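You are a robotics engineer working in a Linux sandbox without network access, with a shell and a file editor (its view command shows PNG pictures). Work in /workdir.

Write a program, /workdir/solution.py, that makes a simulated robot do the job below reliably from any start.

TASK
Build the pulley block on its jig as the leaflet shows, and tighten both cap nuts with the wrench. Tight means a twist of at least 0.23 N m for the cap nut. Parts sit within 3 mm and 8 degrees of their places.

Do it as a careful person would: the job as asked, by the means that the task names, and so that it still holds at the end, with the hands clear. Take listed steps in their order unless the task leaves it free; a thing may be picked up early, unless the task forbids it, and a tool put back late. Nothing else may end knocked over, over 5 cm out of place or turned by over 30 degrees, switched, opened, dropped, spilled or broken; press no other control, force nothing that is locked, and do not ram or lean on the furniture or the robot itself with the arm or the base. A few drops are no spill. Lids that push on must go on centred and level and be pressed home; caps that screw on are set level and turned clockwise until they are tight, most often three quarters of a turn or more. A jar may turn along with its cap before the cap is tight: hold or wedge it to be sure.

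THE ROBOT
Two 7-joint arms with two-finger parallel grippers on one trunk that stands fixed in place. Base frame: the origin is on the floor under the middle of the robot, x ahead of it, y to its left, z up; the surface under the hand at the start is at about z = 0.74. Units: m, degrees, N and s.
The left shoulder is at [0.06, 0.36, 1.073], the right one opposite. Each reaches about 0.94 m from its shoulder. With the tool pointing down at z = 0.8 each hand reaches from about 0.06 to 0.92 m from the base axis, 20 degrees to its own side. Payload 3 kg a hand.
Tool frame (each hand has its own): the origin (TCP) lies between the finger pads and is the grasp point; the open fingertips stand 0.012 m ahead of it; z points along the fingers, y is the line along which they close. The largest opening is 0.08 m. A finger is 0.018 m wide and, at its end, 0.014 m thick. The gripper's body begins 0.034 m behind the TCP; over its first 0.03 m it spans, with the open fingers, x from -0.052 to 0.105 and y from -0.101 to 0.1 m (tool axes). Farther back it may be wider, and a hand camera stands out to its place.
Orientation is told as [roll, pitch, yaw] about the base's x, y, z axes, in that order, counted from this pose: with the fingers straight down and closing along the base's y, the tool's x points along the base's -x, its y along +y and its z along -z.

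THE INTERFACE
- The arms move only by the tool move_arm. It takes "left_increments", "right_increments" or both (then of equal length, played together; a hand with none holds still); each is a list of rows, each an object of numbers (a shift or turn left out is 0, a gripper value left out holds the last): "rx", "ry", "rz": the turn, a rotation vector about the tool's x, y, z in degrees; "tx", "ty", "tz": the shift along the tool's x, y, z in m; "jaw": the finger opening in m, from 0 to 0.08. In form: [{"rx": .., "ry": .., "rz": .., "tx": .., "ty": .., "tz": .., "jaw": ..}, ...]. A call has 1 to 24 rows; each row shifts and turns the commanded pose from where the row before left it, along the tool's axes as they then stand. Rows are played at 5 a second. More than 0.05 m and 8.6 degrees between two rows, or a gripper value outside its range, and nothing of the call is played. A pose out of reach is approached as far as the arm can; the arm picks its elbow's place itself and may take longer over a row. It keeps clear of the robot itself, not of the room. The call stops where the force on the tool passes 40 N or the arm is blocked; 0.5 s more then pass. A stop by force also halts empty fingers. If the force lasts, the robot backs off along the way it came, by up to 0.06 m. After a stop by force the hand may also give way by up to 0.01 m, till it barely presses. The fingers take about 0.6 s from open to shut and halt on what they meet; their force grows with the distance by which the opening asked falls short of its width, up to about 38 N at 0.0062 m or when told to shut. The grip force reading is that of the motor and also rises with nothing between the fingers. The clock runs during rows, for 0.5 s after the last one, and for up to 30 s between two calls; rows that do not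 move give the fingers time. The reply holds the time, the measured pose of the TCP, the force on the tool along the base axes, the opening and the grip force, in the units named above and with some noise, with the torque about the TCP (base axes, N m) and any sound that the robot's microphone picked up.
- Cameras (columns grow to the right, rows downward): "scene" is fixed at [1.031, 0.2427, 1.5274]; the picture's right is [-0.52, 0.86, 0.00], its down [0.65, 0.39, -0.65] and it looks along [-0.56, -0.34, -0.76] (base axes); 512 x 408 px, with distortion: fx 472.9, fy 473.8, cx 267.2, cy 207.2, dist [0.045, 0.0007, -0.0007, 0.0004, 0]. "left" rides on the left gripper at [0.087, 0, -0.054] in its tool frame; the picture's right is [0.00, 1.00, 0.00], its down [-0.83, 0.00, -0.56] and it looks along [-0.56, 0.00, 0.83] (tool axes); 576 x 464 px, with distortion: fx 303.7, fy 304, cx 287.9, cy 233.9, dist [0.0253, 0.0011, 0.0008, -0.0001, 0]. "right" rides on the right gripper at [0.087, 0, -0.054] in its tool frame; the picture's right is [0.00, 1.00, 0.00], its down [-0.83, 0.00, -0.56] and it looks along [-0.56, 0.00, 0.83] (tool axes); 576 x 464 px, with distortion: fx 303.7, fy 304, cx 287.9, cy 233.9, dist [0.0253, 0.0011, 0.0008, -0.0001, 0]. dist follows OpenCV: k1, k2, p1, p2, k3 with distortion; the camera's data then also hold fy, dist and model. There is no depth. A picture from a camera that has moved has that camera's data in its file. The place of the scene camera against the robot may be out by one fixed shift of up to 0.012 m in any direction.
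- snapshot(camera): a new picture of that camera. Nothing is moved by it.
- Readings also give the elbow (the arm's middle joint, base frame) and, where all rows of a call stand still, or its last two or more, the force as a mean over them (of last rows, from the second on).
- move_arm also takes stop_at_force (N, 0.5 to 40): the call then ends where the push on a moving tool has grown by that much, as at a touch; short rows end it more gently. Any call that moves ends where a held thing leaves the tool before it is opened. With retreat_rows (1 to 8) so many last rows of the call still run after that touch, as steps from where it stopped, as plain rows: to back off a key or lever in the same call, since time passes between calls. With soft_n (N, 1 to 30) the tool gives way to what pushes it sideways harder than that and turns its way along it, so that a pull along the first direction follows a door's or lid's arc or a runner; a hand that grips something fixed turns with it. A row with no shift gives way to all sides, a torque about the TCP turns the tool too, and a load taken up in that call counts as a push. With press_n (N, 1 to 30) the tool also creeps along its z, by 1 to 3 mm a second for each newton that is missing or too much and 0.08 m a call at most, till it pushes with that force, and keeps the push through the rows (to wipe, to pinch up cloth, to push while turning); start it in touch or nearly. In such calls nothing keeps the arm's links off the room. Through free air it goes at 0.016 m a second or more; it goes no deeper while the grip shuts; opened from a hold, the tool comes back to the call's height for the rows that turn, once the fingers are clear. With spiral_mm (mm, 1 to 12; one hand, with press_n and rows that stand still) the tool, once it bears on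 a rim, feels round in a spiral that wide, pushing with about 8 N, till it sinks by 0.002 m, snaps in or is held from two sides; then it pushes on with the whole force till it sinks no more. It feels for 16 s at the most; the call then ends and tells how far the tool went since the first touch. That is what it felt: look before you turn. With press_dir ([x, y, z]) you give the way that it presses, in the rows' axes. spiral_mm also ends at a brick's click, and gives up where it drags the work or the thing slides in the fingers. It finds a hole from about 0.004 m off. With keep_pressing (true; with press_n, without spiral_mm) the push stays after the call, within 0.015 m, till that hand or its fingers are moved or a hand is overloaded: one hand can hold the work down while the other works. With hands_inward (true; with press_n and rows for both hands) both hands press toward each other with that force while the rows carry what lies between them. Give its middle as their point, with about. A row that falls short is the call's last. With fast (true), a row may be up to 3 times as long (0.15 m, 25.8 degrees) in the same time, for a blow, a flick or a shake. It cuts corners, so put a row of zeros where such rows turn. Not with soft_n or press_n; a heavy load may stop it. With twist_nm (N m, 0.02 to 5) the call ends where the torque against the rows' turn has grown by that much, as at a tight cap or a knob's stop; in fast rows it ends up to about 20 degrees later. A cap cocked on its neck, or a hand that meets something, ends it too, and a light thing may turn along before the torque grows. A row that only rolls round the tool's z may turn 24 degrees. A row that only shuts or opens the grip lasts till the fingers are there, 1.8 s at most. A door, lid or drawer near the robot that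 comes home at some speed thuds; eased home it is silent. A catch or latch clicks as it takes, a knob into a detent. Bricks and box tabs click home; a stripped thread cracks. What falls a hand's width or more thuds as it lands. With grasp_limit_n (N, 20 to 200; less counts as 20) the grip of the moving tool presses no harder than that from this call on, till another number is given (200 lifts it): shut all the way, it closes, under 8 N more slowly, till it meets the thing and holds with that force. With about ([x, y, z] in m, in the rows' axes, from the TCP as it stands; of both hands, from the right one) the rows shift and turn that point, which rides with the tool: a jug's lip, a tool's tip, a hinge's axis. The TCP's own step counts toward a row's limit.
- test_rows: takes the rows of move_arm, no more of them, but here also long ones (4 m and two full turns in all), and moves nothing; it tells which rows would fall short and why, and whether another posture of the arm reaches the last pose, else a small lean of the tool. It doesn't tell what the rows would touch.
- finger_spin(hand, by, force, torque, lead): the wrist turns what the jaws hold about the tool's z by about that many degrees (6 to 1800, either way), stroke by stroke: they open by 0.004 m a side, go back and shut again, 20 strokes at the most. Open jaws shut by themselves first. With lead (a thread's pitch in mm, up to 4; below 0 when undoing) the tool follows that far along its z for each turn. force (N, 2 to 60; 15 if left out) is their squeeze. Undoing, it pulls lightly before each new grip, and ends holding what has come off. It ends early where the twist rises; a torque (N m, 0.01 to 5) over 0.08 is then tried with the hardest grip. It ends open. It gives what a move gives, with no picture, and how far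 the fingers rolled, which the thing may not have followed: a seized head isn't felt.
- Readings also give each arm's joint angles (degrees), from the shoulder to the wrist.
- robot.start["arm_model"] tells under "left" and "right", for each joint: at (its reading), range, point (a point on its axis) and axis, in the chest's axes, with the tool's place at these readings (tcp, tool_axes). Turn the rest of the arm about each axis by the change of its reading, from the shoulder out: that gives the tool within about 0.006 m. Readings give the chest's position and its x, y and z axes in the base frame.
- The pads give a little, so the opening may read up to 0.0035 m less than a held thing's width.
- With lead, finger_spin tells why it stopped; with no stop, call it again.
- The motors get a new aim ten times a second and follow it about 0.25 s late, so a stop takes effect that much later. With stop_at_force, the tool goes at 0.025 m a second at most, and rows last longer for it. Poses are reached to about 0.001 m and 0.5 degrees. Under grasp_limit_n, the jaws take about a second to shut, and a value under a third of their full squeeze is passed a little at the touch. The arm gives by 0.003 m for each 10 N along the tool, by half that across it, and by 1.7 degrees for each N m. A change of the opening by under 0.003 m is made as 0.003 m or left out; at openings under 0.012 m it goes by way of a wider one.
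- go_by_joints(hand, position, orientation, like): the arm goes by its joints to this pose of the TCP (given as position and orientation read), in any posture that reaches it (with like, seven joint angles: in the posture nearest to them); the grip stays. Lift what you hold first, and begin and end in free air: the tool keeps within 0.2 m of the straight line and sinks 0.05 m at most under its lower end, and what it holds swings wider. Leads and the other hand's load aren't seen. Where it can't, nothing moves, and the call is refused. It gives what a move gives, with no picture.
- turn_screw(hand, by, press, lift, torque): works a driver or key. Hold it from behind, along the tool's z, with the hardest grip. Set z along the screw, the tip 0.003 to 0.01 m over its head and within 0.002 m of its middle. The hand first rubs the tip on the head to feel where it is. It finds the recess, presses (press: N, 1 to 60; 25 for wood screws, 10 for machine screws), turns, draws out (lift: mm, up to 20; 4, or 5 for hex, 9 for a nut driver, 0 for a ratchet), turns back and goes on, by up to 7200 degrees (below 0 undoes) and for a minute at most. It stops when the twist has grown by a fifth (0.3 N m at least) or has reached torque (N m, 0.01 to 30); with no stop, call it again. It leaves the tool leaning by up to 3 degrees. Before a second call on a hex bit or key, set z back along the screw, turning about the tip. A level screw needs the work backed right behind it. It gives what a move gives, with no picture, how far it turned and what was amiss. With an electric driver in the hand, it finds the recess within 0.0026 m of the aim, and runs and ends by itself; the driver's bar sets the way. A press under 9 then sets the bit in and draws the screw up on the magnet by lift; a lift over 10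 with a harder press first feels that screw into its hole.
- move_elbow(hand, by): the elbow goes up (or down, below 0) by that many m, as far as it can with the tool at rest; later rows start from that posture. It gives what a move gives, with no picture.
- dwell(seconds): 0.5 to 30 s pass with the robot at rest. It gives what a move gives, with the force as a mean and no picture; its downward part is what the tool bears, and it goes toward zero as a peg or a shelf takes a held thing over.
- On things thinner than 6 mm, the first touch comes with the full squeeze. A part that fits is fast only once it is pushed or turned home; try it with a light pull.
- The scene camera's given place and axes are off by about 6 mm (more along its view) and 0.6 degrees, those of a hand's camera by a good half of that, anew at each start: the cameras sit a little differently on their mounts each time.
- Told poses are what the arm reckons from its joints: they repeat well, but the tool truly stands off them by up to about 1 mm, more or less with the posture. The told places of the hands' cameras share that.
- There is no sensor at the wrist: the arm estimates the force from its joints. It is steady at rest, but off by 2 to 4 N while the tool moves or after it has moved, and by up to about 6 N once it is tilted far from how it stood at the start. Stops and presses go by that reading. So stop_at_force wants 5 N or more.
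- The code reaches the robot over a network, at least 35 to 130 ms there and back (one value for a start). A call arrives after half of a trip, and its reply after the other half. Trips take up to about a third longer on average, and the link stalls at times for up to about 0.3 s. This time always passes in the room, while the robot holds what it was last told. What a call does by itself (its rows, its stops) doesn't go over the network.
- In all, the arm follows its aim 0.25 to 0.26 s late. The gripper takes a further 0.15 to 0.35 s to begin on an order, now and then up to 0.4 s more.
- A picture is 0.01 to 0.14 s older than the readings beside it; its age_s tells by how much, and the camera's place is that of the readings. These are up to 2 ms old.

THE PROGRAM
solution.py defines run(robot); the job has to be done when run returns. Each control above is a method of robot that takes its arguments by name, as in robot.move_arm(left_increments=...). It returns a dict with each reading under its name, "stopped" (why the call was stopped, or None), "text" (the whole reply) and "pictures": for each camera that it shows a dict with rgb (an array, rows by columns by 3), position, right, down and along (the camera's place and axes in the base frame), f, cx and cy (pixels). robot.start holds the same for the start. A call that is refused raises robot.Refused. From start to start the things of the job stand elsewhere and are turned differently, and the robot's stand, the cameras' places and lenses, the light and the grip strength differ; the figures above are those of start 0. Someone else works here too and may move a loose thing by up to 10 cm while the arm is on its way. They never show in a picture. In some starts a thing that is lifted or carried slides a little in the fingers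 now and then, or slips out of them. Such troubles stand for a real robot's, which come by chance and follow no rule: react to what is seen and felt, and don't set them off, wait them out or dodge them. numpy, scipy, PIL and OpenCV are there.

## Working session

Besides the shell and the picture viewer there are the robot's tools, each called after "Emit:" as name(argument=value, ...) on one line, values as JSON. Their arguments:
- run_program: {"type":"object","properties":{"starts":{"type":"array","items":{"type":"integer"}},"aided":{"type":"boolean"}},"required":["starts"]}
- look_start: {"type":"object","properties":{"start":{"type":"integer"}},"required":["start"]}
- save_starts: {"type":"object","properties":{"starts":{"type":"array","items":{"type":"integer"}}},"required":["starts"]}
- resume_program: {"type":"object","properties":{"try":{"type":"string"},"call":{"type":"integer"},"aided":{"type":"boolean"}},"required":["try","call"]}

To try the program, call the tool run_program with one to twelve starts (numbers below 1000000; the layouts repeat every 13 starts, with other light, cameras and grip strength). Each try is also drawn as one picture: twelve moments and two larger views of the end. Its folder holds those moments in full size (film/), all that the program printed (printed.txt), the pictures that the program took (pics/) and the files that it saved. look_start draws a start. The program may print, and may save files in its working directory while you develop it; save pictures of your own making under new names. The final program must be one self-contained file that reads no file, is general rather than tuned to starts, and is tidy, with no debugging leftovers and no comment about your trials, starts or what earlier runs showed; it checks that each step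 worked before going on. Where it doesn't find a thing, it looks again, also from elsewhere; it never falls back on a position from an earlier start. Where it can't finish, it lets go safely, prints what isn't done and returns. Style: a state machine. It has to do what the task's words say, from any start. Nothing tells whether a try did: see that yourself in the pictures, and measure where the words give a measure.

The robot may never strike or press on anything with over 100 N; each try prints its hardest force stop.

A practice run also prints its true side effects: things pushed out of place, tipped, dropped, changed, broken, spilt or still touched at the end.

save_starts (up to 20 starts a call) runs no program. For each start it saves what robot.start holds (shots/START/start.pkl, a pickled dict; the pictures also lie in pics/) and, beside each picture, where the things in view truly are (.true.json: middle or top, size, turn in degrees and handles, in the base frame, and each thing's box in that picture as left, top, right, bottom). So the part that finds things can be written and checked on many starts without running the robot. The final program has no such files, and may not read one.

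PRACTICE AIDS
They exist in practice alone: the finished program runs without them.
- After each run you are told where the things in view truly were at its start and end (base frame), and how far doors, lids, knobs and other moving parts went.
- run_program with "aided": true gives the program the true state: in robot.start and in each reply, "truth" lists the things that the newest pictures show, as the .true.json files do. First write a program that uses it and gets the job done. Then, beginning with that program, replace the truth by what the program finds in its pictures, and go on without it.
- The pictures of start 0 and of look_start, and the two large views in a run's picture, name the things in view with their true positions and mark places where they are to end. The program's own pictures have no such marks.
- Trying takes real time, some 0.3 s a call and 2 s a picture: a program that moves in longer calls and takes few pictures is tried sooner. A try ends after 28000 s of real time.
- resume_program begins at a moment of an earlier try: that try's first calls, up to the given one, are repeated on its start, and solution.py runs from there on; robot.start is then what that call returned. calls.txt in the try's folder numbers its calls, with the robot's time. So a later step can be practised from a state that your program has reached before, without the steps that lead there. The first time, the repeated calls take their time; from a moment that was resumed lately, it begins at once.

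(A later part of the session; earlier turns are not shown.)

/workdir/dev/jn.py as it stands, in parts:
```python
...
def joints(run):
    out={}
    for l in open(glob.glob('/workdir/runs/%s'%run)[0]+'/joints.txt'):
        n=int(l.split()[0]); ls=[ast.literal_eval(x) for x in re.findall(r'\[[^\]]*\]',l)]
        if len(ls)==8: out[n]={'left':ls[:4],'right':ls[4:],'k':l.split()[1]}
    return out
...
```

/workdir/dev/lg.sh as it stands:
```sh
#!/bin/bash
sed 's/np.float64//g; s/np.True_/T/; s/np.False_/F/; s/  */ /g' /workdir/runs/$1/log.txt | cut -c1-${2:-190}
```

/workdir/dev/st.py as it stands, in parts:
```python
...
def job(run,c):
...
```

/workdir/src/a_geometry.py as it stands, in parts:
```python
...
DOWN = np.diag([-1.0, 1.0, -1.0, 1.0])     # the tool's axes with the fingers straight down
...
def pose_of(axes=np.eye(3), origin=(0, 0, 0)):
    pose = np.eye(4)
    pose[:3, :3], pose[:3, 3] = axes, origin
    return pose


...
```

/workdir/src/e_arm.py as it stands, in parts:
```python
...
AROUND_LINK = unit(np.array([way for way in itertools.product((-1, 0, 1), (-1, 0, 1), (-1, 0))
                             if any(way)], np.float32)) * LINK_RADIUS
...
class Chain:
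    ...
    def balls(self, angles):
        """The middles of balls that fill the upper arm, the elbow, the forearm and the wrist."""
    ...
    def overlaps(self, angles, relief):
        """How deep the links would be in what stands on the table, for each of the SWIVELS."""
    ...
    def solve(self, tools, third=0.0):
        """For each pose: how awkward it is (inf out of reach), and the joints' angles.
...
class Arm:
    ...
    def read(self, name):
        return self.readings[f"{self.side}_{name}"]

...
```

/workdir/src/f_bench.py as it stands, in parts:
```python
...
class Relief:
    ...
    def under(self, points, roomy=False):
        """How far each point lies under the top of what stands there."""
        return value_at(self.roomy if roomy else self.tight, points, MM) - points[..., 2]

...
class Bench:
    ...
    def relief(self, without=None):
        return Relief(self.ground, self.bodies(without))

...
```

```bash
cd /workdir && cat src/b_shapes.py; cat dev/sv.py dev/st.py dev/jn.py dev/res.py dev/x1.py dev/mk.sh dev/sub.py
```

```text
# ---------------------------------------------------------------------------
# The shapes of the things (mm). A part's origin is the middle of its underside.
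# ---------------------------------------------------------------------------

TABLE = 0.74
STUD_SPAN = 36 * MM
STUD_TOP = 79.3 * MM
RAIL_HEIGHT = 10 * MM
LEAFLET_SLOPE, LEAFLET_TOP = 1.72, 0.27
BOARD_TOP = 0.41        # the height of the board at the back of the bench
ALONG_X = pose_of(np.array([[0, 0, 1], [1, 0, 0], [0, 1, 0]]))     # outline in y and z
ALONG_Y = pose_of(np.array([[1, 0, 0], [0, 0, -1], [0, 1, 0]]))    # outline in x and z


def ring(diameter, hole, low, high, **options):
    return Prism(circle(diameter), low, high, [circle(hole)], **options)


def hexagon(across_flats):
    return circle(across_flats / np.cos(np.pi / 6), count=6)


def wrench_shape():
    along = np.array([12, 25, 40, 60, 110, 140, 165])
    half = np.array([18.5, 16, 16.2, 16.2, 17.8, 20, 26]) / 2
    handle = np.vstack([np.c_[along, -half], np.c_[along, half][::-1]])
    slot = [[16.8, -8.6], [-3, -8.6], [-7.1, 0], [-3, 8.6], [16.8, 8.6]]
    head = Prism(np.vstack([arc(19.4, 50, 310), slot]), -3, 2.5, shows="top")
    socket = arc(9.65, 0, 360, count=13)
    return Shape(Prism(circle(26.15), -5.1, 6, [socket[:-1]], shows="top", spacing=1),
                 Lines(np.c_[socket, np.full(13, -5.1)], np.c_[arc(13.9, 45, 315), np.full(24, 4.9)]),
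                 Prism(handle, -2.6, 1, shows="top"),
                 Placed(head, shift(182.2 * MM, 0.5 * MM) @ turn(z=15.4)))


JIG = Shape(
    Prism(rectangle(-84, 84, -44, 44), 0, 8.2, shows="top", spacing=4),
    Prism(stadium(129.7, 58), 8.2, 23.5, shows="top", spacing=3),
    *[Prism(rectangle(x - 22, x + 22, -43.6, -32.4), 0, 8.5, shows="top", spacing=3)
      for x in (-36, 36)],
    *[Prism(circle(9.8, (x, 0)), 23.5, 78, shows="sides") for x in (-36, 36)],
    *[Prism(circle(7.9, (x, 0)), 78, 79.1, shows="top", spacing=1) for x in (-36, 36)])
BOLTS = Shape(*[Prism(outline + (x, y), 8, top, shows="top") for x in (-72.2, 72.2) for y in (-32, 32)
                for outline, top in ((circle(17.7), 8.7), (hexagon(10.5), 14.6))])
LEAFLET = Shape(Placed(Prism(rectangle(-210, 210, 0, 300), -3, 0, shows="top", spacing=6),
                       shift(z=6 * MM) @ turn(x=59.7)))
LEAFLET_FOOT = Shape(Prism(rectangle(-210, 210, 0, 30), 0, 6))
SLEEVE = Shape(ring(17.8, 11.5, 0, 36.4, spacing=1))
SHEAVE = Shape(ring(56.2, 18.5, 13.9, 16.4, shows="top"), ring(46, 18.5, 0, 14, shows=""),
               Prism(circle(56.2), 0, 2.5, shows="top"))
DISC = Shape(ring(55.8, 20.1, 0, 3, shows="top"))
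COLLAR = Shape(ring(21.9, 11.6, 0.5, 11.1, spacing=1))
HOOK = Shape(ring(27.2, 11.3, 0, 13, spacing=1.5),
             Tube(np.vstack([[[12, 0], [33, 0]], arc(20.8, 132.5, -117.5, (60.3, -2.1))]), 6.5, 12))
PLATE = Shape(Prism(stadium(130.2, 58.2), 0, 4, [circle(10.7, (x, 0)) for x in (-36, 36)],
                    shows="top"))
NUT = Shape(Prism(hexagon(17), 0, 16.2, [circle(10.3)], spacing=1),
            Prism(circle(16.4), 16.2, 18, shows="top", spacing=1),
            Prism(circle(10.6), 18, 21.4, shows="top", spacing=1))
WRENCH = wrench_shape()

BITE = 5 * MM           # how far ahead of the TCP the pads take hold
FINGER = Shape(Placed(Prism([[0, 10], [0, -6], [4, -7], [12, -36], [28, -36], [25, -24],
                             [14.5, -4], [14.5, 10]], -9, 9), ALONG_X))
FINGER_BULK = Placed(Prism([[0, 12], [0, -34], [27, -34], [26, -24], [14.5, -4], [14.5, 12]], -9, 9),
                     ALONG_X).hull(4 * MM)
HAND_BULK = np.vstack([
    Placed(Prism([[-21, -34], [21, -34], [21, -35], [-21, -35]], -94, 94), ALONG_Y).hull(8 * MM),
    Placed(Prism([[-26, -43], [26, -43], [31, -105], [-31, -105]], -102, 102), ALONG_Y).hull(0.02),
    Placed(Prism([[-53, -37], [-26, -37], [-26, -85], [-53, -85]], -16, 16), ALONG_Y).hull(9 * MM),
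    Placed(Prism([[28, -84], [70, -51], [89, -38], [109, -69], [90, -84]], -18, 18),
           ALONG_Y).hull(9 * MM),
    Prism(circle(120), -290, -105).hull(0.04)])


def fingers_at(tool, opening):
    return [(FINGER, tool @ turn(z=side) @ shift(y=opening / 2)) for side in (0, 180)]


def hand_points(*openings):
    """Points on the outside of the hand, with its fingers at each of these openings."""
    return np.vstack([HAND_BULK] + [(FINGER_BULK + [0, opening / 2, 0]) * [1, side, 1]
                                    for opening in openings for side in (-1, 1)])


def finger_marks(opening):
    """The edges of the pads that the hand's own camera sees."""
    lines = np.array([[[8.6, 9.63, -4], [8.6, 9.63, 7]], [[9.07, 1, 9.69], [9.07, 8.5, 9.69]],
                      [[-6, 8.28, -5.28], [6, 8.28, -5.28]], [[-8.85, 1, -5.1], [-8.85, 7, -5.1]],
                      [[8.7, 14.43, -3], [8.7, 14.43, 7]]]) + [0, opening / 2 / MM, 0]
    return Shape(Lines(*lines, *(lines * [1, -1, 1])))


# ---------------------------------------------------------------------------
# The kinds of part
# ---------------------------------------------------------------------------

def on_side(radius, length):
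    return shift(z=radius * MM) @ turn(y=90) @ shift(z=-length / 2 * MM) @ turn(z=90)


def twins(step, height=None):
    """The turns about the z axis by steps and, given a part's height, the same upside down."""
    flips = [EYE] if height is None else [EYE, shift(z=height * MM) @ turn(x=180)]
    return np.array([flip @ turn(z=yaw) for flip in flips for yaw in range(0, 360, step)])


@dataclass(frozen=True, eq=False)
class Grip:
    frame: np.ndarray   # in the part's frame: where the pads bear; they close along its y axis
    width: float
    cost: float
    firm: bool          # a grip that is not firm serves only for moving the part about the table
    play: float = 9 * MM    # by how much the fingers open wider than that
    give: float = 4 * MM    # by how much they may shut beyond it
    slack: float = 5.5 * MM     # how much higher they still hold well

    @property
    def opening(self):
        return self.width + self.play


def grips(width, places, yaws, cost=0.0, firm=True, **more):
    return tuple(Grip(shift(x * MM, 0, z * MM) @ turn(z=yaw), width * MM, cost, firm, **more)
                 for x, z in places for yaw in yaws)


@dataclass(frozen=True, eq=False)
class Kind:
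    name: str
    shape: Shape
    colour: str
    level: float        # the height at which it shows best on a map
    far_share: float    # the share of its edges that a survey's pictures show at the least
    share: float        # the same for pictures from close by
    period: float       # the turn about its z axis that brings it onto itself; 0 if it is round
    twins: np.ndarray   # the ways in which it may be put on its stud
    grips: tuple
    rests: tuple = (EYE,)       # the ways in which it comes to rest on the table
    rises: tuple = ()           # how much higher it may lie, on rails or rests
    play: tuple = (0.3 * MM, 0.3, 0.3)      # how far it may be off these: in height, roll and pitch

    @cached_property
    def centre(self):
        return np.mean(self.shape.bounds, axis=0)

    @cached_property
    def reach(self):
        """How far it extends from its middle."""
        return np.linalg.norm(self.shape.hull - self.centre, axis=1).max()

    @cached_property
    def centred_rests(self):
        """The rests, each with the part's middle over the origin."""
        return np.array([shift(*-apply(rest, self.centre)[:2]) @ rest for rest in self.rests])

    def shows_yaw(self, pose):
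        return self.period > 0 or 45 < tilt_of(pose) < 135


ALL_ROUND = range(0, 360, 15)
HANDLE = {"play": 14 * MM, "slack": 1.5 * MM}
plate = Kind("cheek plate", PLATE, "yellow", 8 * MM, 0.55, 0.55, 180, twins(180),
             grips(58, [(0, 2)], (0, 180)) + grips(58, [(-22, 2), (22, 2)], (0, 180), 1, False),
             rises=(5 * MM, 10 * MM), play=(3 * MM, 4, 2))
wrench = Kind("wrench", WRENCH, "grey", 15 * MM, 0.42, 0.4, 360, twins(60),
              grips(17.5, [(72, 0)], [0], **HANDLE) + grips(17.5, [(60, 0)], [0], 1, **HANDLE)
              + grips(17.5, [(72, 0), (92, 0), (112, 0)], (0, 180), 0.3, False, **HANDLE),
              (shift(z=5.2 * MM),), rises=(12 * MM,), play=(1.5 * MM, 1, 2))
hook = Kind("hook", HOOK, "red", 8 * MM, 0.42, 0.42, 360, twins(360, 13),
            grips(27, [(0, 6.5)], (0, 180)) + grips(27, [(0, 6.5)], (-30, 30, 150, 210), 1),
            (EYE, shift(z=13 * MM) @ turn(x=180)))
sheave = Kind("sheave", SHEAVE, "pale", 15 * MM, 0.62, 0.6, 0, twins(15),
              grips(56, [(0, 11)], ALL_ROUND))
disc = Kind("disc", DISC, "grey", 8 * MM, 0.55, 0.5, 0, twins(15), grips(56, [(0, 1.5)], ALL_ROUND),
            rises=(5 * MM, 10 * MM), play=(3 * MM, 4, 4))
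sleeve = Kind("sleeve", SLEEVE, "yellow", 15 * MM, 0.54, 0.48, 0, twins(15, 36.4),
              grips(18, [(0, 25), (0, 11.4)], ALL_ROUND), (EYE, on_side(8.9, 36.4)))
collar = Kind("collar", COLLAR, "dark", 8 * MM, 0.55, 0.47, 0, twins(15, 11.6),
              grips(22, [(0, 5.8)], ALL_ROUND) + grips(22, [(0, 9.5)], ALL_ROUND, 1.5),
              (EYE, on_side(10.9, 11.6)))
nut = Kind("cap nut", NUT, "pale", 15 * MM, 0.25, 0.32, 60, twins(15),
           grips(17, [(0, 10)], range(0, 360, 60)) + grips(19, [(0, 10)], range(30, 360, 60), 1)
           + tuple(Grip(turn(z=yaw) @ shift(aside * MM, 0, 10.7 * MM) @ turn(x=side), 21.5 * MM,
                        2 + aside / 10, False)
                   for yaw, aside in ((0, 0), (0, 6), (180, 6)) for side in (-90, 90)),
           (on_side(8.5, 21), EYE))
KINDS = plate, wrench, hook, sheave, disc, sleeve, collar, nut      # the plainest to see come first


@dataclass(eq=False)
class Part:
    kind: Kind
    pose: np.ndarray
    fallen: bool = False    # whether it may lie askew, or on top of something

    @property
    def body(self):
        return self.kind.shape, self.pose

    @property
    def middle(self):
        return apply(self.pose, self.kind.centre)
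exec(open('/workdir/dev/lib.py').read())
KN={k.name:k for k in KINDS}
def lv(run,n):
    f=glob.glob('/workdir/runs/%s*/v%03d.pkl'%(run,n))[0]; v=load_v(f); v.d=pickle.load(open(f,'rb')); return v
def runs_views(run):
    d=glob.glob('/workdir/runs/%s'%run)[0]; out=[]
    for f in sorted(glob.glob(d+'/v*.pkl')):
        try: w=pickle.load(open(f,'rb'))
        except Exception: continue
        out.append((int(f[-7:-4]),w['tag'],w['part'] and w['part'][0],w['hold'] is not None))
    return out
if __name__=='__main__' and sys.argv[0].endswith('sv.py'):
    run=sys.argv[1]; ims=[]
    for n in sys.argv[2:]:
        v=lv(run,int(n)); im=v.rgb.astype(np.uint8)[::-1,::-1].copy(); cv2.putText(im,n+' '+v.tag,(5,20),0,0.6,(0,255,0),2); ims.append(im)
    sheet(ims,W=576*min(3,len(ims)))
exec(open('/workdir/dev/sv.py').read())
class Fake:
    class Refused(Exception): pass
    def __init__(s,n): s.start=pickle.load(open('/workdir/shots/%d/start.pkl'%(n%13),'rb'))
def job(run,c):
    d=glob.glob('/workdir/runs/%s'%run)[0]; s=pickle.load(open(d+'/c%04d.pkl'%c,'rb'))
    j=Job(Fake(int(d.split('start')[-1])))
    b=j.bench=Bench(s['jig'],s['leaflet']); b.fixed=s['ground']; b.top,b.ground,b.rails=s['top'],s['ground'],s['light']
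    b.loose=[Part(KN[n],p) for n,p in s['parts']]; b.mounted=[Part(KN[n],p) for n,p in s['mounted']]
    for a,(side,mount,jig) in zip(j.arms,s['arms']):
        a.mount,a.jig=mount,jig
        if side==s['arm']: j.arm=a
    for a, w in zip(j.arms, s.get('woods', [])): a.wood = w
    for p, f in zip(b.loose, s.get('fallen', [])): p.fallen = f
    b.fixed = s.get('fixed', b.fixed)
    j.steps=list(STEPS[len(STEPS)-s['steps']:]); j.nuts={k:b.mounted[i] for k,i in s['nuts'].items()}; j.wrench_home=s['home']; j.surveys=1
    return j
def bench_image(b,marks=(),scale=1):
    h=b.relief().tight-TABLE
    im=cv2.applyColorMap(np.uint8(np.clip(np.sqrt(h/0.1),0,1)*255),cv2.COLORMAP_TURBO)[:,:,::-1].copy()
    top=b.top.repeat(2,0).repeat(2,1); im[(h<=0)&top]=(120,90,50); im[(h<=0)&~top]=(0,0,0); im[(h<=0)&(b.rails.repeat(2,0).repeat(2,1)>0.3)]=(220,200,150)
    for p in marks: cv2.circle(im,tuple(np.rint((np.array(p)[:2]-AREA[0])/MM).astype(int).tolist()),2,(255,255,255),-1)
    return cv2.resize(np.ascontiguousarray(im.transpose(1,0,2)[::-1,::-1]),None,fx=scale,fy=scale,interpolation=cv2.INTER_AREA)
exec(open('/workdir/dev/st.py').read())
import re,ast
def joints(run):
    out={}
    for l in open(glob.glob('/workdir/runs/%s'%run)[0]+'/joints.txt'):
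        n=int(l.split()[0]); ls=[ast.literal_eval(x) for x in re.findall(r'\[[^\]]*\]',l)]
        if len(ls)==8: out[n]={'left':ls[:4],'right':ls[4:],'k':l.split()[1]}
    return out
np.set_printoptions(precision=3,suppress=True,linewidth=200)


import glob as _glob
_KN = {k.name: k for k in KINDS}
def restore(robot, run, c, v=None):
    """A Job as it was at the CHOOSE at call c; with v, holding what view v holds."""
    d = _glob.glob('/workdir/runs/%s*' % run)[0]; s = _pk.load(open(d + '/c%04d.pkl' % c, 'rb'))
    st = robot.start
    if 'arm_model' not in st: st['arm_model'] = _pk.load(open('/workdir/shots/0/start.pkl', 'rb'))['arm_model']
    j = Job(_Robot(robot)); _job[0] = j
    b = j.bench = Bench(s['jig'], s['leaflet']); b.fixed = s['ground']; b.top, b.ground, b.rails = s['top'], s['ground'], s['light']
    b.loose = [Part(_KN[n], p) for n, p in s['parts']]; b.mounted = [Part(_KN[n], p) for n, p in s['mounted']]
    for a, (side, mount, jig) in zip(j.arms, s['arms']):
        a.mount, a.jig = mount, jig
        if side == s['arm']: j.arm = a
    for a, w in zip(j.arms, s.get('woods', [])): a.wood = w
    for p, f in zip(b.loose, s.get('fallen', [])): p.fallen = f
    b.fixed = s.get('fixed', b.fixed)
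    j.steps = list(STEPS[len(STEPS) - s['steps']:]); j.nuts = {k: b.mounted[i] for k, i in s['nuts'].items()}; j.wrench_home = s['home']; j.surveys = 1
    if v is not None:
        w = _pk.load(open(d + '/v%03d.pkl' % v, 'rb')); kind = _KN[w['part'][0]]
        j.arm = min(j.arms, key=lambda a: -np.linalg.norm(a.tool[:3, 3] - a.home[:3, 3])); b.move_jig(j.arm.jig)
        j.part = min((p for p in b.loose if p.kind is kind), key=lambda p: apart(p.pose, w['part'][1])); b.loose.remove(j.part); j.part.pose = w['part'][1]
        j.hold = w['hold']; j.way = Pick(j.arm, j.part.pose @ j.hold, kind.grips[0], True, 0)
        if kind is wrench and j.wrench_home is None: j.wrench_home = j.part.pose
    return j
def run(robot):
    j = restore(robot, '031_start28', 140)
    j.steps = j.steps[:1]; j.missing = lambda: []
    j.run(State.CHOOSE)
#!/bin/bash
cd /workdir; cat src/[a-z]_*.py dev/hook.py $1 > solution.py; python -m py_compile solution.py
def sub(path, old, new):
    path='/workdir/src/'+{'a':'a_geometry','b':'b_shapes','c':'c_vision','d':'d_finding','e':'e_arm','f':'f_bench','g':'g_plan','h':'h_job'}[path]+'.py'
    s=open(path).read(); assert s.count(old)==1,(path,old,s.count(old)); open(path,'w').write(s.replace(old,new))
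def between(path, start, end, new):
    p='/workdir/src/'+{'a':'a_geometry','b':'b_shapes','c':'c_vision','d':'d_finding','e':'e_arm','f':'f_bench','g':'g_plan','h':'h_job'}[path]+'.py'
    s=open(p).read(); assert s.count(start)==1,(start,s.count(start)); i=s.index(start); j=s.index(end,i) if end else len(s); open(p,'w').write(s[:i]+new+s[j:])
```

```bash
cd /workdir && python dev/sv.py 034_start29 105 116 117 118 119 107
```

```text
(no output)
```

View /tmp/b.png

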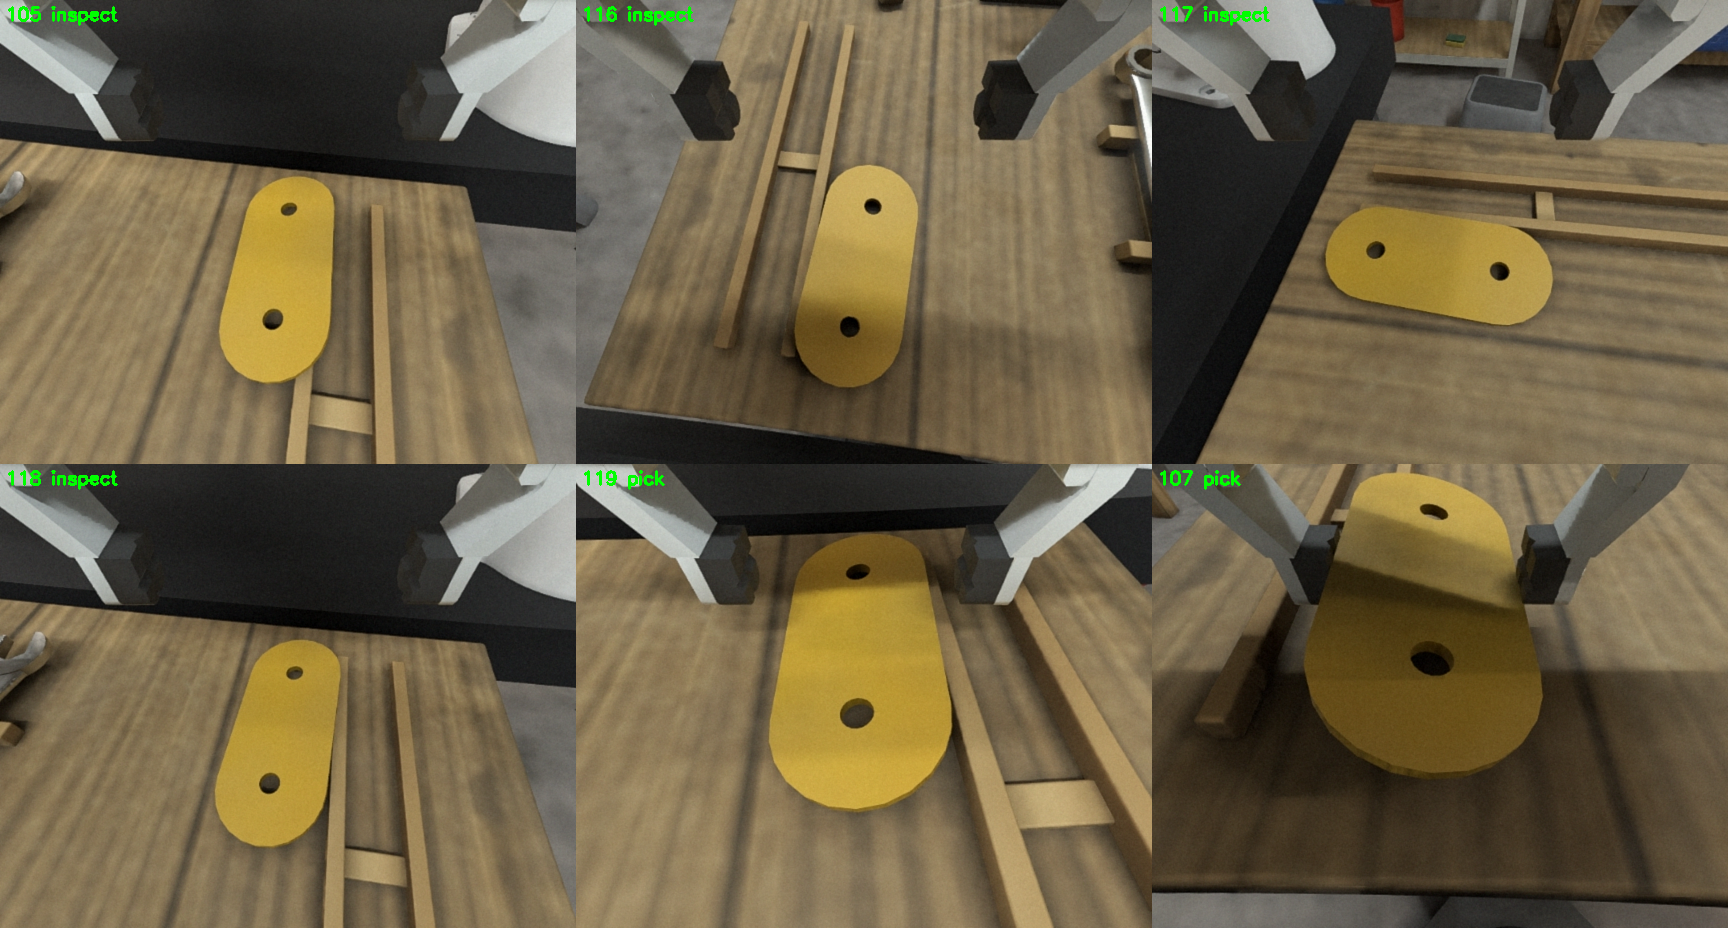

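```bash
cd /workdir && bash dev/lg.sh 034_start36 260 | grep -n -B12 -A22 "on its way down" | head -80
```

```text
185- ! 460 finger_spin ['hand'] fingers rolled: 900.0 | strokes: 6
186- ! 461 finger_spin ['hand'] fingers rolled: 135.0 | strokes: 3 | stopped: the twist at the wrist rose to the torque asked for
187- ! 462 finger_spin ['hand'] fingers rolled: 2.0 | strokes: 2 | stopped: the twist at the wrist rose to the torque asked for
188- ! 463 finger_spin ['hand'] fingers rolled: 1.0 | strokes: 2 | stopped: the twist at the wrist rose to the torque asked for
189- stud v137 [-0.11 -0.02 -0.04 0.45 0.58 16.26] sh 0.7 true[0, 0, 0] y106.0 t0
190-INSPECT wrench call 469 t1447 v138
191- seen v140 [('(578.1 -39.9 15.3 y179.9 t1.2)', 'true[1, 0, -1] y-180.0 t2')]
192- plan ('left', '(519.4 -39.8 20.2 y-0.1 t165.0)', (6.6), T) 
193-PICK wrench call 476 t1465 v141
194- refine v141 [ 0.9 -0.21 -0.49] [-0.54 0.04 -0.35] sh 0.7 true[0, 0, 0] y-180.0 t2
195- ! 484 move_arm ['stop_at_force'] stopped in row 8 (left hand): touch
196- feel short 6.38 (519.6 -39.6 26.1 y-0.0 t165.1) [-3. -1.1 0.1]
197: EXC Hindered('the hand met something on its way down to the wrench') 
198-RECOVER wrench call 484 t1488 v142
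199-SURVEY call 486 t1491 v142
200- loose [('ench', 488, -41)]
201-INSPECT wrench call 503 t1522 v150
202- seen v152 [('(578.2 -39.9 15.1 y179.9 t0.9)', 'true[1, 0, -1] y-180.0 t2')]
203- plan ('left', '(506.2 -39.8 20.5 y-0.1 t180.0)', (7.4), T) 
204-PICK wrench call 509 t1547 v153
205- refine v153 [ 0.67 -0.09 0.17] [-1.03 0.35 -0.35] sh 0.59 true[0, 0, -1] y-180.0 t2
206- feel short -0.04 (506.3 -39.5 20.0 y0.3 t179.6) [-1.3 -0.7 0.5]
207- hand v154 [ 1.2 0.25 -0.15] mid [0.47 0.14 0.34] sh 0.71 w 17.0 true[0, -1, -1] y-179.0 t2
208-FIT wrench call 518 t1571 v155
209- hand v155 [ 0.02 -0.07 -0.08] mid [-0.03 0. -0.15] sh 0.63 w 16.7 true[0, 0, -1] y-163.0 t1
210- through v155 [ 0.11 0. -0.01 0. 0. -0.32] (703.9 20.0 64.5 y-163.9 t0.0) true[0, 0, 0] y106.0 t0
211- pivot v156 [ 0.26 3.34 -0.28] mid [0.05 0.01 1.25] sh 0.69 w 16.7 true[0, 0, -1] y-163.0 t3
212- ring 13.55 (703.6 19.9 86.0 y-163.7 t3.4) [-1.2 1.4 0.3] [-0.27 -0.32 0.16] true[0, 0, 2] y106.0 t0
213-LIFT_OFF wrench call 526 t1586 v157
214- pivot v157 [0.22 0.54 0.06] mid [ 0.03 -0. 0.19] sh 0.66 w 16.7 true[0, 0, -1] y-163.0 t0
215- ring 19.05 (703.3 19.9 91.6 y-163.8 t0.4) [-1. -0.1 -1.3] [-0.31 -0.04 0.13] true[0, 0, 2] y106.0 t0
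216- hand v158 [ 0.02 -0.18 0.01] mid [-0.02 -0.02 -0.3 ] sh 0.67 w 16.7 true[0, -1, -1] y-163.0 t0
217-FIT wrench call 530 t1593 v159
218- hand v159 [ 0.02 0.04 -0.03] mid [-0. 0.04 0.07] sh 0.65 w 16.7 true[0, -1, -1] y-163.0 t0
219- through v159 [-0.18 0.07 -0.03 0. 0. -0.07] (704.2 20.1 64.5 y-164.0 t0.0) true[0, 0, 0] y106.0 t0
```

```bash
cd /workdir && bash dev/lg.sh 034_start27 260 | grep -n -B22 -A45 "up to 49 N" | head -120; cat > /tmp/j.py <<'E'
exec(open('/workdir/dev/jn.py').read())
J=joints('034_start27')
for n in range(292,335):
    if n in J: print(n,J[n]['k'],*J[n]['right'])
E
python /tmp/j.py; sed -n 300,330p runs/034_start27/calls.txt | cut -c1-200
```

```text
103- stud v79 [-0.15 0.13 1.92 0.03 1.12 -0. ] sh 0.56 true[1, 0, 0] y-98.0 t4
104-INSPECT cheek plate call 268 t607 v80
105- seen v82 [('(339.2 34.7 10.0 y0.0 t0.5)', 'true[1, 0, 0] y180.0 t0')]
106- plan ('right', '(339.2 34.7 17.0 y-180.0 t180.0)', (0.5), T) 
107-PICK cheek plate call 274 t622 v83
108- refine v83 [ 0.28 0.01 -0.22] [ 0.45 -0.14 0.02] sh 0.85 true[0, 0, 0] y180.0 t0
109- feel short 0.07 (338.7 34.4 16.6 y180.0 t179.9) [1.3 0. 0.2]
110- hand v84 [-0.46 -0.19 -0.11] mid [-0.12 -0.09 0.06] sh 0.83 w 57.6 true[0, 1, 0] y180.0 t0
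111-MOUNT cheek plate call 282 t640 v85
112- hand v85 [ 0.02 0.09 -0.04] mid [ 0.04 -0. -0.03] sh 0.81 w 57.6 true[0, 0, 0] y0.0 t0
113- feel short -0.19 (640.1 -130.3 69.0 y-0.1 t179.8) [-0.8 -0.5 1. ]
114- hand v86 [ 0.03 -0.06 -0.03] mid [ 0. 0.01 -0. ] sh 0.77 w 57.6 true[1, -1, 1] y0.0 t0
115-CHECK cheek plate call 291 t660 v87
116- stud v88 [-0.24 0.54 0.79 -0.46 -1.32 -0.11] sh 0.78 true[1, 0, 0] y0.0 t1
117-INSPECT cap nut call 296 t672 v89
118- seen v91 [('(581.7 44.5 8.6 y-86.0 t90.2)', 'true[1, 0, -1] y-176.0 t90')]
119- plan ('right', '(568.6 43.5 16.5 y4.0 t142.5)', (5.7), T) 
120-PICK cap nut call 303 t689 v92
121- refine v92 [-0.43 0.31 -0.05] [-0.02 0.09 0.03] sh 0.55 true[1, 0, -1] y-176.0 t90
122- feel short 0.1 (569.2 43.0 16.1 y4.1 t142.6) [-1. -0.2 2.8]
123- hand v93 [-0.12 0.06 -0.24] mid [-0.03 -0.22 -0.18] sh 0.58 w 18.6 true[1, 0, -1] y92.0 t90
124-MOUNT cap nut call 309 t708 v94
125: ! 310 move_arm [] the right forearm leant on something, up to 49 N | stopped in row 22 (right hand): the arm was blocked (forearm on something outside)
126- EXC Hindered('stopped in row 22 (right hand): the arm was blocked (forearm on something outside); the commanded pose is now the measured one') 
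127-RECOVER cap nut call 310 t714 v94
128- ! 311 move_arm [] the right forearm leant on something, up to 5 N
129-MOUNT cap nut call 311 t715 v94
130- ! 315 move_arm [] the right forearm leant on something, up to 16 N
131- hand v94 [-0. 0.01 0.35] mid [-0.02 -0.01 0.08] sh 0.64 w 18.6 true[0, 0, 0] y-44.0 t0
132- ! 317 move_arm [] the right forearm leant on something, up to 15 N
133- ! 318 move_arm [] the right forearm leant on something, up to 12 N
134- ! 319 move_arm [] the right forearm leant on something, up to 8 N
135- ! 320 move_arm ['stop_at_force'] the right forearm leant on something, up to 32 N
136- feel short 3.11 (681.7 -136.6 89.0 y-44.7 t127.1) [0.6 4.1 1.3]
137- ! 321 move_arm ['press_n'] the right tool went since the first touch: [0.0001, -0.0001, 0.0003] | the right forearm leant on something, up to 43 N | stopped in row 3 (right hand): it sank and bears again, or is held from two sides
138- ! 322 move_arm ['stop_at_force'] the right forearm leant on something, up to 21 N
139- feel short 1.01 (682.2 -136.4 86.9 y-44.5 t127.2) [-0.2 3.1 1.6]
140- hand v95 [0.02 0.06 0.42] mid [0.01 0.01 0.48] sh 0.63 w 18.6 true[-1, 1, 0] y-45.0 t0
141- ! 324 move_arm [] the right forearm leant on something, up to 20 N
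142- ! 325 move_arm [] the right forearm leant on something, up to 16 N
143-CHECK cap nut call 325 t740 v96
144- stud v97 [-0.25 -0.03 -0.1 0.26 0.36 0.05] sh 0.63 true[1, 0, 0] y-45.0 t0
145-SPIN cap nut call 331 t754 v98
146- feel short 0.9 (674.8 -130.4 88.8 y-119.9 t179.6) [0.1 0.2 0.5]
147- ! 338 finger_spin ['hand'] fingers rolled: 890.0 | strokes: 6
148- ! 339 finger_spin ['hand'] fingers rolled: 900.0 | strokes: 6
149- ! 340 finger_spin ['hand'] fingers rolled: 372.0 | strokes: 5 | stopped: the twist at the wrist rose to the torque asked for
150- ! 341 finger_spin ['hand'] fingers rolled: 2.0 | strokes: 2 | stopped: the twist at the wrist rose to the torque asked for
151- ! 342 finger_spin ['hand'] fingers rolled: 2.0 | strokes: 2 | stopped: the twist at the wrist rose to the torque asked for
152- stud v99 [ -0.11 -0.16 0.08 0.02 0.17 -19.86] sh 0.64 true[1, 0, 0] y-50.0 t0
153-INSPECT cap nut call 347 t974 v100
154- seen v102 [('(551.8 101.3 8.6 y-30.7 t90.0)', 'true[1, 0, -1] y-121.0 t90')]
155- plan ('left', '(544.9 89.7 16.3 y59.3 t135.0)', (6.0), T) 
156-PICK cap nut call 358 t999 v103
157- refine v103 [-0.06 0. 0.01] [-0.01 0.25 0.05] sh 0.68 true[1, 0, -1] y-121.0 t90
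158- feel short 0.55 (544.6 89.3 16.4 y59.1 t135.3) [-1.7 -2.1 -2. ]
159- hand v104 [-0.02 -0.23 -0.16] mid [ 0.01 -0.13 0.12] sh 0.69 w 18.6 true[1, 0, 0] y143.0 t90
160-MOUNT cap nut call 367 t1034 v105
161- hand v105 [-0.14 -0.12 0.21] mid [-0.01 0.04 0.05] sh 0.74 w 18.6 true[0, 0, 0] y90.0 t1
162- ! 375 move_arm ['stop_at_force'] stopped in row 7 (left hand): touch
163- feel short 0.1 (603.8 -122.3 87.8 y89.7 t134.8) [-0.4 -1. 0.6]
164- hand v106 [0.35 0.22 0.56] mid [0.02 0.12 0.18] sh 0.74 w 18.6 true[0, 0, 0] y88.0 t0
165-CHECK cap nut call 378 t1053 v107
166- stud v108 [-0.08 0.31 0.07 -0.14 0.37 -1.43] sh 0.66 true[1, 0, 0] y88.0 t0
167-SPIN cap nut call 382 t1062 v109
168- feel short -0.67 (603.5 -129.9 87.4 y89.8 t179.6) [-1. -0.6 -3.2]
169- ! 387 finger_spin ['hand'] fingers rolled: 1060.0 | strokes: 7
170- ! 388 finger_spin ['hand'] fingers rolled: 721.0 | strokes: 7
292 move_arm [0.6425, -0.1292, 0.8997] [0.1, 0.0, 21.5] [26.5, 25.6, -5.2, 110.0, 3.3, 44.5, -2.0] [0.2517, -0.2729, 1.3219]
293 move_arm [0.6424, -0.1292, 0.8995] [0.1, 0.0, 21.6] [26.4, 25.6, -5.1, 110.0, 3.3, 44.5, -2.1] [0.2517, -0.2729, 1.3219]
295 move_arm [0.6373, -0.1276, 0.8994] [0.0, 0.4, 126.7] [9.6, 25.5, 13.1, 111.0, -8.6, 44.3, -99.1] [0.2629, -0.3069, 1.3241]
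297 move_arm [0.6023, 0.032, 0.8177] [0.1, 15.3, -21.7] [37.2, 44.6, -5.0, 89.2, 19.4, 56.7, 43.0] [0.288, -0.196, 1.2401]
298 move_arm [0.6024, 0.032, 0.818] [0.1, 15.3, -21.7] [37.2, 44.6, -5.0, 89.2, 19.3, 56.7, 42.9] [0.288, -0.196, 1.2401]
300 move_arm [0.584, 0.076, 0.8176] [-0.1, 15.1, 68.2] [40.2, 49.4, 1.7, 79.5, -9.0, 64.9, -22.0] [0.2829, -0.169, 1.216]
302 move_arm [0.5393, 0.057, 0.8183] [-0.1, 14.9, 158.0] [31.3, 35.1, 11.3, 110.4, -37.3, 33.5, -86.6] [0.2628, -0.217, 1.2849]
304 move_arm [0.5686, 0.0434, 0.7841] [-0.2, 37.4, -175.9] [49.1, 40.7, -13.6, 109.1, -89.3, 12.5, -57.2] [0.2489, -0.1709, 1.26]
306 move_arm [0.5692, 0.043, 0.7561] [-0.2, 37.4, -175.9] [49.3, 44.8, -13.9, 106.2, -93.3, 12.0, -52.1] [0.257, -0.1611, 1.241]
307 move_arm [0.5692, 0.043, 0.7562] [-0.2, 37.4, -175.9] [49.3, 44.8, -13.9, 106.2, -93.3, 12.0, -52.1] [0.257, -0.1611, 1.241]
308 move_arm [0.569, 0.043, 0.7686] [-0.2, 37.4, -175.9] [49.2, 43.0, -13.7, 107.5, -91.7, 12.2, -54.2] [0.254, -0.165, 1.2489]
310 move_arm [0.6517, -0.0979, 0.851] [-29.7, -38.5, 94.8] [-27.7, 54.7, 43.7, 102.1, -133.7, -7.0, 43.3] [0.3451, -0.446, 1.2069]
311 move_arm [0.6522, -0.0982, 0.8704] [-29.7, -38.4, 94.9] [-26.4, 51.0, 42.1, 102.7, -131.3, -9.1, 43.9] [0.3392, -0.437, 1.2238]
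312 move_arm [0.6802, -0.1352, 0.9407] [0.0, -52.9, 134.7] [-32.9, 81.7, 80.1, 69.6, -26.7, 93.6, -100.6] [0.3681, -0.463, 1.1041]
313 move_arm [0.6802, -0.1352, 0.9407] [0.0, -52.9, 134.7] [-32.9, 81.7, 80.1, 69.6, -26.7, 93.6, -100.6] [0.368, -0.4629, 1.1049]
314 go_by_joints [0.6805, -0.1351, 0.9409] [0.0, -53.0, 134.8] [-29.7, 71.0, 66.6, 70.3, -12.0, 90.4, -108.1] [0.3662, -0.4472, 1.1452]
315 move_arm [0.6804, -0.135, 0.8378] [-0.1, -52.8, 134.9] [-26.8, 77.9, 61.0, 68.4, -14.9, 85.3, -113.4] [0.3759, -0.4379, 1.1]
317 move_arm [0.6802, -0.136, 0.8359] [-1.0, -52.7, 135.6] [-27.2, 77.9, 61.0, 69.1, -15.1, 84.6, -113.9] [0.3749, -0.441, 1.0999]
318 move_arm [0.6801, -0.1355, 0.8363] [-0.3, -52.7, 135.1] [-26.9, 77.9, 60.9, 68.7, -15.0, 85.0, -113.6] [0.3761, -0.439, 1.0999]
319 move_arm [0.6801, -0.1356, 0.8364] [-0.3, -52.7, 135.1] [-26.9, 77.9, 60.9, 68.7, -15.0, 85.0, -113.6] [0.3761, -0.439, 1.0999]
320 move_arm [0.6817, -0.1366, 0.829] [-0.7, -52.9, 135.3] [-26.4, 78.8, 60.5, 67.5, -15.0, 85.1, -114.3] [0.377, -0.4371, 1.095]
321 move_arm [0.682, -0.1362, 0.8265] [-1.0, -52.8, 135.3] [-26.5, 78.7, 60.2, 68.0, -14.8, 84.3, -114.5] [0.376, -0.438, 1.0949]
322 move_arm [0.6822, -0.1364, 0.8269] [-1.1, -52.8, 135.5] [-26.5, 78.7, 60.2, 67.9, -14.8, 84.4, -114.6] [0.376, -0.438, 1.0949]
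324 move_arm [0.6828, -0.137, 0.8275] [-1.2, -52.6, 135.5] [-26.5, 78.6, 60.2, 68.0, -14.9, 84.3, -114.6] [0.3758, -0.4381, 1.0961]
325 move_arm [0.6818, -0.1366, 0.8506] [-1.1, -52.8, 135.5] [-27.5, 76.5, 61.2, 69.5, -13.9, 85.0, -113.4] [0.3741, -0.4421, 1.1079]
326 move_arm [0.6904, -0.1246, 0.8983] [1.0, 0.1, 22.4] [-5.0, 36.8, 29.4, 97.3, -20.7, 51.7, 10.2] [0.3101, -0.3409, 1.283]
327 move_arm [0.69, -0.125, 0.8989] [0.2, 0.0, 20.5] [-4.3, 36.5, 28.7, 97.5, -21.1, 51.5, 12.4] [0.3081, -0.3391, 1.2839]
329 move_arm [0.6663, -0.117, 0.899] [0.2, -0.2, 125.4] [-19.7, 41.3, 48.2, 101.2, -36.8, 54.9, -81.7] [0.316, -0.3859, 1.2741]
330 move_elbow [0.6663, -0.1169, 0.8987] [0.1, 0.1, 125.4] [2.9, 31.5, 21.1, 102.9, -14.8, 48.3, -94.4] [0.2891, -0.3191, 1.3021]
332 move_arm [0.6747, -0.1296, 0.8531] [0.1, -0.2, 60.1] [12.6, 34.9, 8.6, 102.6, -7.0, 42.9, -35.3] [0.2989, -0.294, 1.2852]
333 move_arm [0.6755, -0.1304, 0.8521] [0.1, -0.2, 60.1] [12.6, 35.1, 8.6, 102.6, -7.0, 42.8, -35.4] [0.3001, -0.294, 1.285]
334 move_arm [0.6751, -0.13, 0.8532] [-0.1, 0.5, 60.2] [13.1, 35.1, 8.2, 102.2, -7.5, 43.5, -34.9] [0.2991, -0.292, 1.285]
300 684.3 s move_arm
301 684.4 s snapshot
302 689.0 s move_arm
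303 689.1 s snapshot
304 702.3 s move_arm
305 702.4 s snapshot
306 705.1 s move_arm
307 707.1 s move_arm
308 708.9 s move_arm
309 709.0 s snapshot
310 714.3 s move_arm
311 715.9 s move_arm
312 720.5 s move_arm
313 721.7 s move_arm
314 722.9 s go_by_joints
315 725.1 s move_arm
316 725.2 s snapshot
317 726.7 s move_arm
318 727.9 s move_arm
319 729.1 s move_arm
320 731.1 s move_arm
321 735.7 s move_arm
322 736.9 s move_arm
323 737.0 s snapshot
324 739.0 s move_arm
325 740.8 s move_arm
326 746.3 s move_arm
327 747.7 s move_arm
328 747.8 s snapshot
329 752.8 s move_arm
330 754.2 s move_elbow
```

```bash
cd /workdir && cat dev/swv.py; cat > /tmp/j.py <<'E'
exec(open('/workdir/dev/jn.py').read())
J=joints('034_start27'); j=job('034_start27',296); arm=j.arms[1]; ch=arm.chain; R=j.bench.relief()
print(ch.range.T)
def tool(n): 
    p,o,a,e=J[n]['right']; return pose_of(Rotation.from_euler('xyz',o,degrees=True).as_matrix(),p)@DOWN
for n in (308,310,313,315,320):
    T=tool(n); a=np.array(J[n]['right'][2]); print(n,a, 'actual overlap', R.under(ch.balls(a[None])[...,None,:]+AROUND_LINK,roomy=True).max(2))
    for th in (0,-22,22,a[2]):
        c,an=ch.solve(T[None],th); print('   ',th,c,an[0],ch.overlaps(an,R).ravel())
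E
python /tmp/j.py
```

```text
exec(open('/workdir/dev/jn.py').read())
def swivel(ch,A):
    T,P,X=ch.forward(A); s=P[:,0]; ax=unit(P[:,5]-s); e=P[:,3]-s; e=unit(e-ax*np.sum(e*ax,1,keepdims=True)); up=unit(UP-ax*ax[:,2:]); 
    return np.degrees(np.arctan2(np.sum(np.cross(up,e)*ax,1),np.sum(up*e,1)))
for d in sorted(glob.glob('/workdir/runs/%s*'%sys.argv[1])):
    run=d.split('/')[-1]; J=joints(run); c=sorted(glob.glob(d+'/c*.pkl'))[1]; j=job(run,int(c[-8:-4])); R=j.bench.relief()
    for arm in j.arms:
        ns=[n for n in J if np.linalg.norm(np.array(J[n][arm.side][0])-arm.home[:3,3])>0.02]
        A=np.array([J[n][arm.side][2] for n in ns],float)
        sw=swivel(arm.chain,A)*(1 if arm.side=='right' else -1)
        ov=R.under(arm.chain.balls(A)[:,:,None]+AROUND_LINK,roomy=True).max(2)
        print(run,arm.side,'outward swivel',np.percentile(sw,[0,5,25,50,75,95,100]).round(0),'flipped',(A[:,2]>90).sum())
        last=-9
        for k in np.flatnonzero(ov.max(1)>-0.02):
            if ns[k]-last>3: print('    ',ns[k],J[ns[k]][arm.side][:3],'sw %.0f real %.3f ball %d'%(sw[k],ov[k].max(),ov[k].argmax()))
            last=ns[k]
[[-164.  -99. -164.    6. -164.  -33. -209.]
 [ 164.   99.  164.  174.  164.  179.  119.]]
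308 [ 49.2  43.  -13.7 107.5 -91.7  12.2 -54.2] actual overlap [[-0.437 -0.359 -0.424 -0.439 -0.431 -0.417 -0.349 -0.275 -0.187 -0.119 -0.153]]
    0 [0.] [ 37.084  41.888   0.    107.793 -97.039  19.275 -55.309] [-0.118 -0.118 -0.118 -0.058]
    -22 [inf] [  72.862   54.861  -22.     105.527   83.037  -13.307 -206.978] [-0.072 -0.072 -0.072 -0.072]
    22 [0.] [  17.633   44.313   22.     108.72  -104.419   30.733  -58.655] [-0.114 -0.114 -0.114  0.002]
    -13.7 [0.] [ 49.119  42.926 -13.7   107.488 -91.737  12.237 -54.224] [-0.12  -0.12  -0.12  -0.108]
310 [ -27.7   54.7   43.7  102.1 -133.7   -7.    43.3] actual overlap [[-0.151 -0.106 -0.09  -0.121 -0.172 -0.106 -0.07  -0.     0.052  0.043 -0.048]]
    0 [0.] [  24.295   30.536    0.     114.418  112.108   21.813 -165.432] [-0.172 -0.172 -0.172 -0.08 ]
    -22 [0.] [  44.417   32.296  -22.     115.843  114.658   30.354 -159.847] [-0.168 -0.168 -0.168 -0.123]
    22 [1.538] [-10.969  44.     22.    117.282 -61.803 -22.807 -17.695] [-0.015 -0.015 -0.015  0.051]
    43.7 [0.914] [-25.454  48.431  43.7   125.887 -18.927 -17.123 -66.616] [-0.115 -0.044 -0.115  0.094]
313 [ -32.9   81.7   80.1   69.6  -26.7   93.6 -100.6] actual overlap [[-0.028 -0.017  0.035 -0.019 -0.072 -0.027  0.102  0.036 -0.155 -0.22  -0.098]]
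    0 [0.] [   7.665   48.99     0.      68.403   40.08    98.557 -134.224] [-0.196 -0.141 -0.196 -0.019]
    -22 [0.] [  21.148   51.318  -22.      67.097   53.93   105.284 -139.24 ] [-0.211 -0.185 -0.211 -0.077]
    22 [0.] [  -6.361   50.807   22.      69.616   25.928   93.351 -127.886] [-0.146 -0.094 -0.177  0.055]
    80.1 [inf] [-135.595  -92.589   80.1     67.306  128.573  144.244 -138.435] [-0.19  -0.207 -0.011 -0.21 ]
315 [ -26.8   77.9   61.    68.4  -14.9   85.3 -113.4] actual overlap [[-0.047 -0.03   0.033 -0.014 -0.082  0.052  0.122 -0.012 -0.127 -0.166 -0.032]]
    0 [0.] [   8.169   58.332    0.      66.685   39.79    92.399 -138.937] [-0.108 -0.092 -0.108  0.007]
    -22 [0.] [  21.375   60.894  -22.      65.252   56.144   99.908 -144.271] [-0.125 -0.125 -0.125 -0.032]
    22 [0.] [  -5.712   60.359   22.      68.008   22.795   86.862 -131.78 ] [-0.088 -0.041 -0.088  0.13 ]
    61.0 [0.484] [ -26.737   77.918   61.      68.428  -14.906   85.258 -113.38 ] [ 0.105  0.14  -0.031  0.225]
320 [ -26.4   78.8   60.5   67.5  -15.    85.1 -114.3] actual overlap [[-0.042 -0.027  0.038 -0.009 -0.076  0.059  0.129 -0.004 -0.116 -0.153 -0.019]]
    0 [0.] [   8.001   59.425    0.      66.053   39.956   92.027 -139.569] [-0.095 -0.086 -0.095  0.012]
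    -22 [0.] [  21.106   61.999  -22.      64.61    56.596   99.596 -144.879] [-0.113 -0.113 -0.113 -0.027]
    22 [0.] [  -5.794   61.459   22.      67.39    22.652   86.461 -132.383] [-0.075 -0.035 -0.075  0.137]
    60.5 [0.538] [ -26.474   78.673   60.5     67.795  -14.976   84.921 -114.244] [ 0.112  0.147 -0.022  0.23 ]
```

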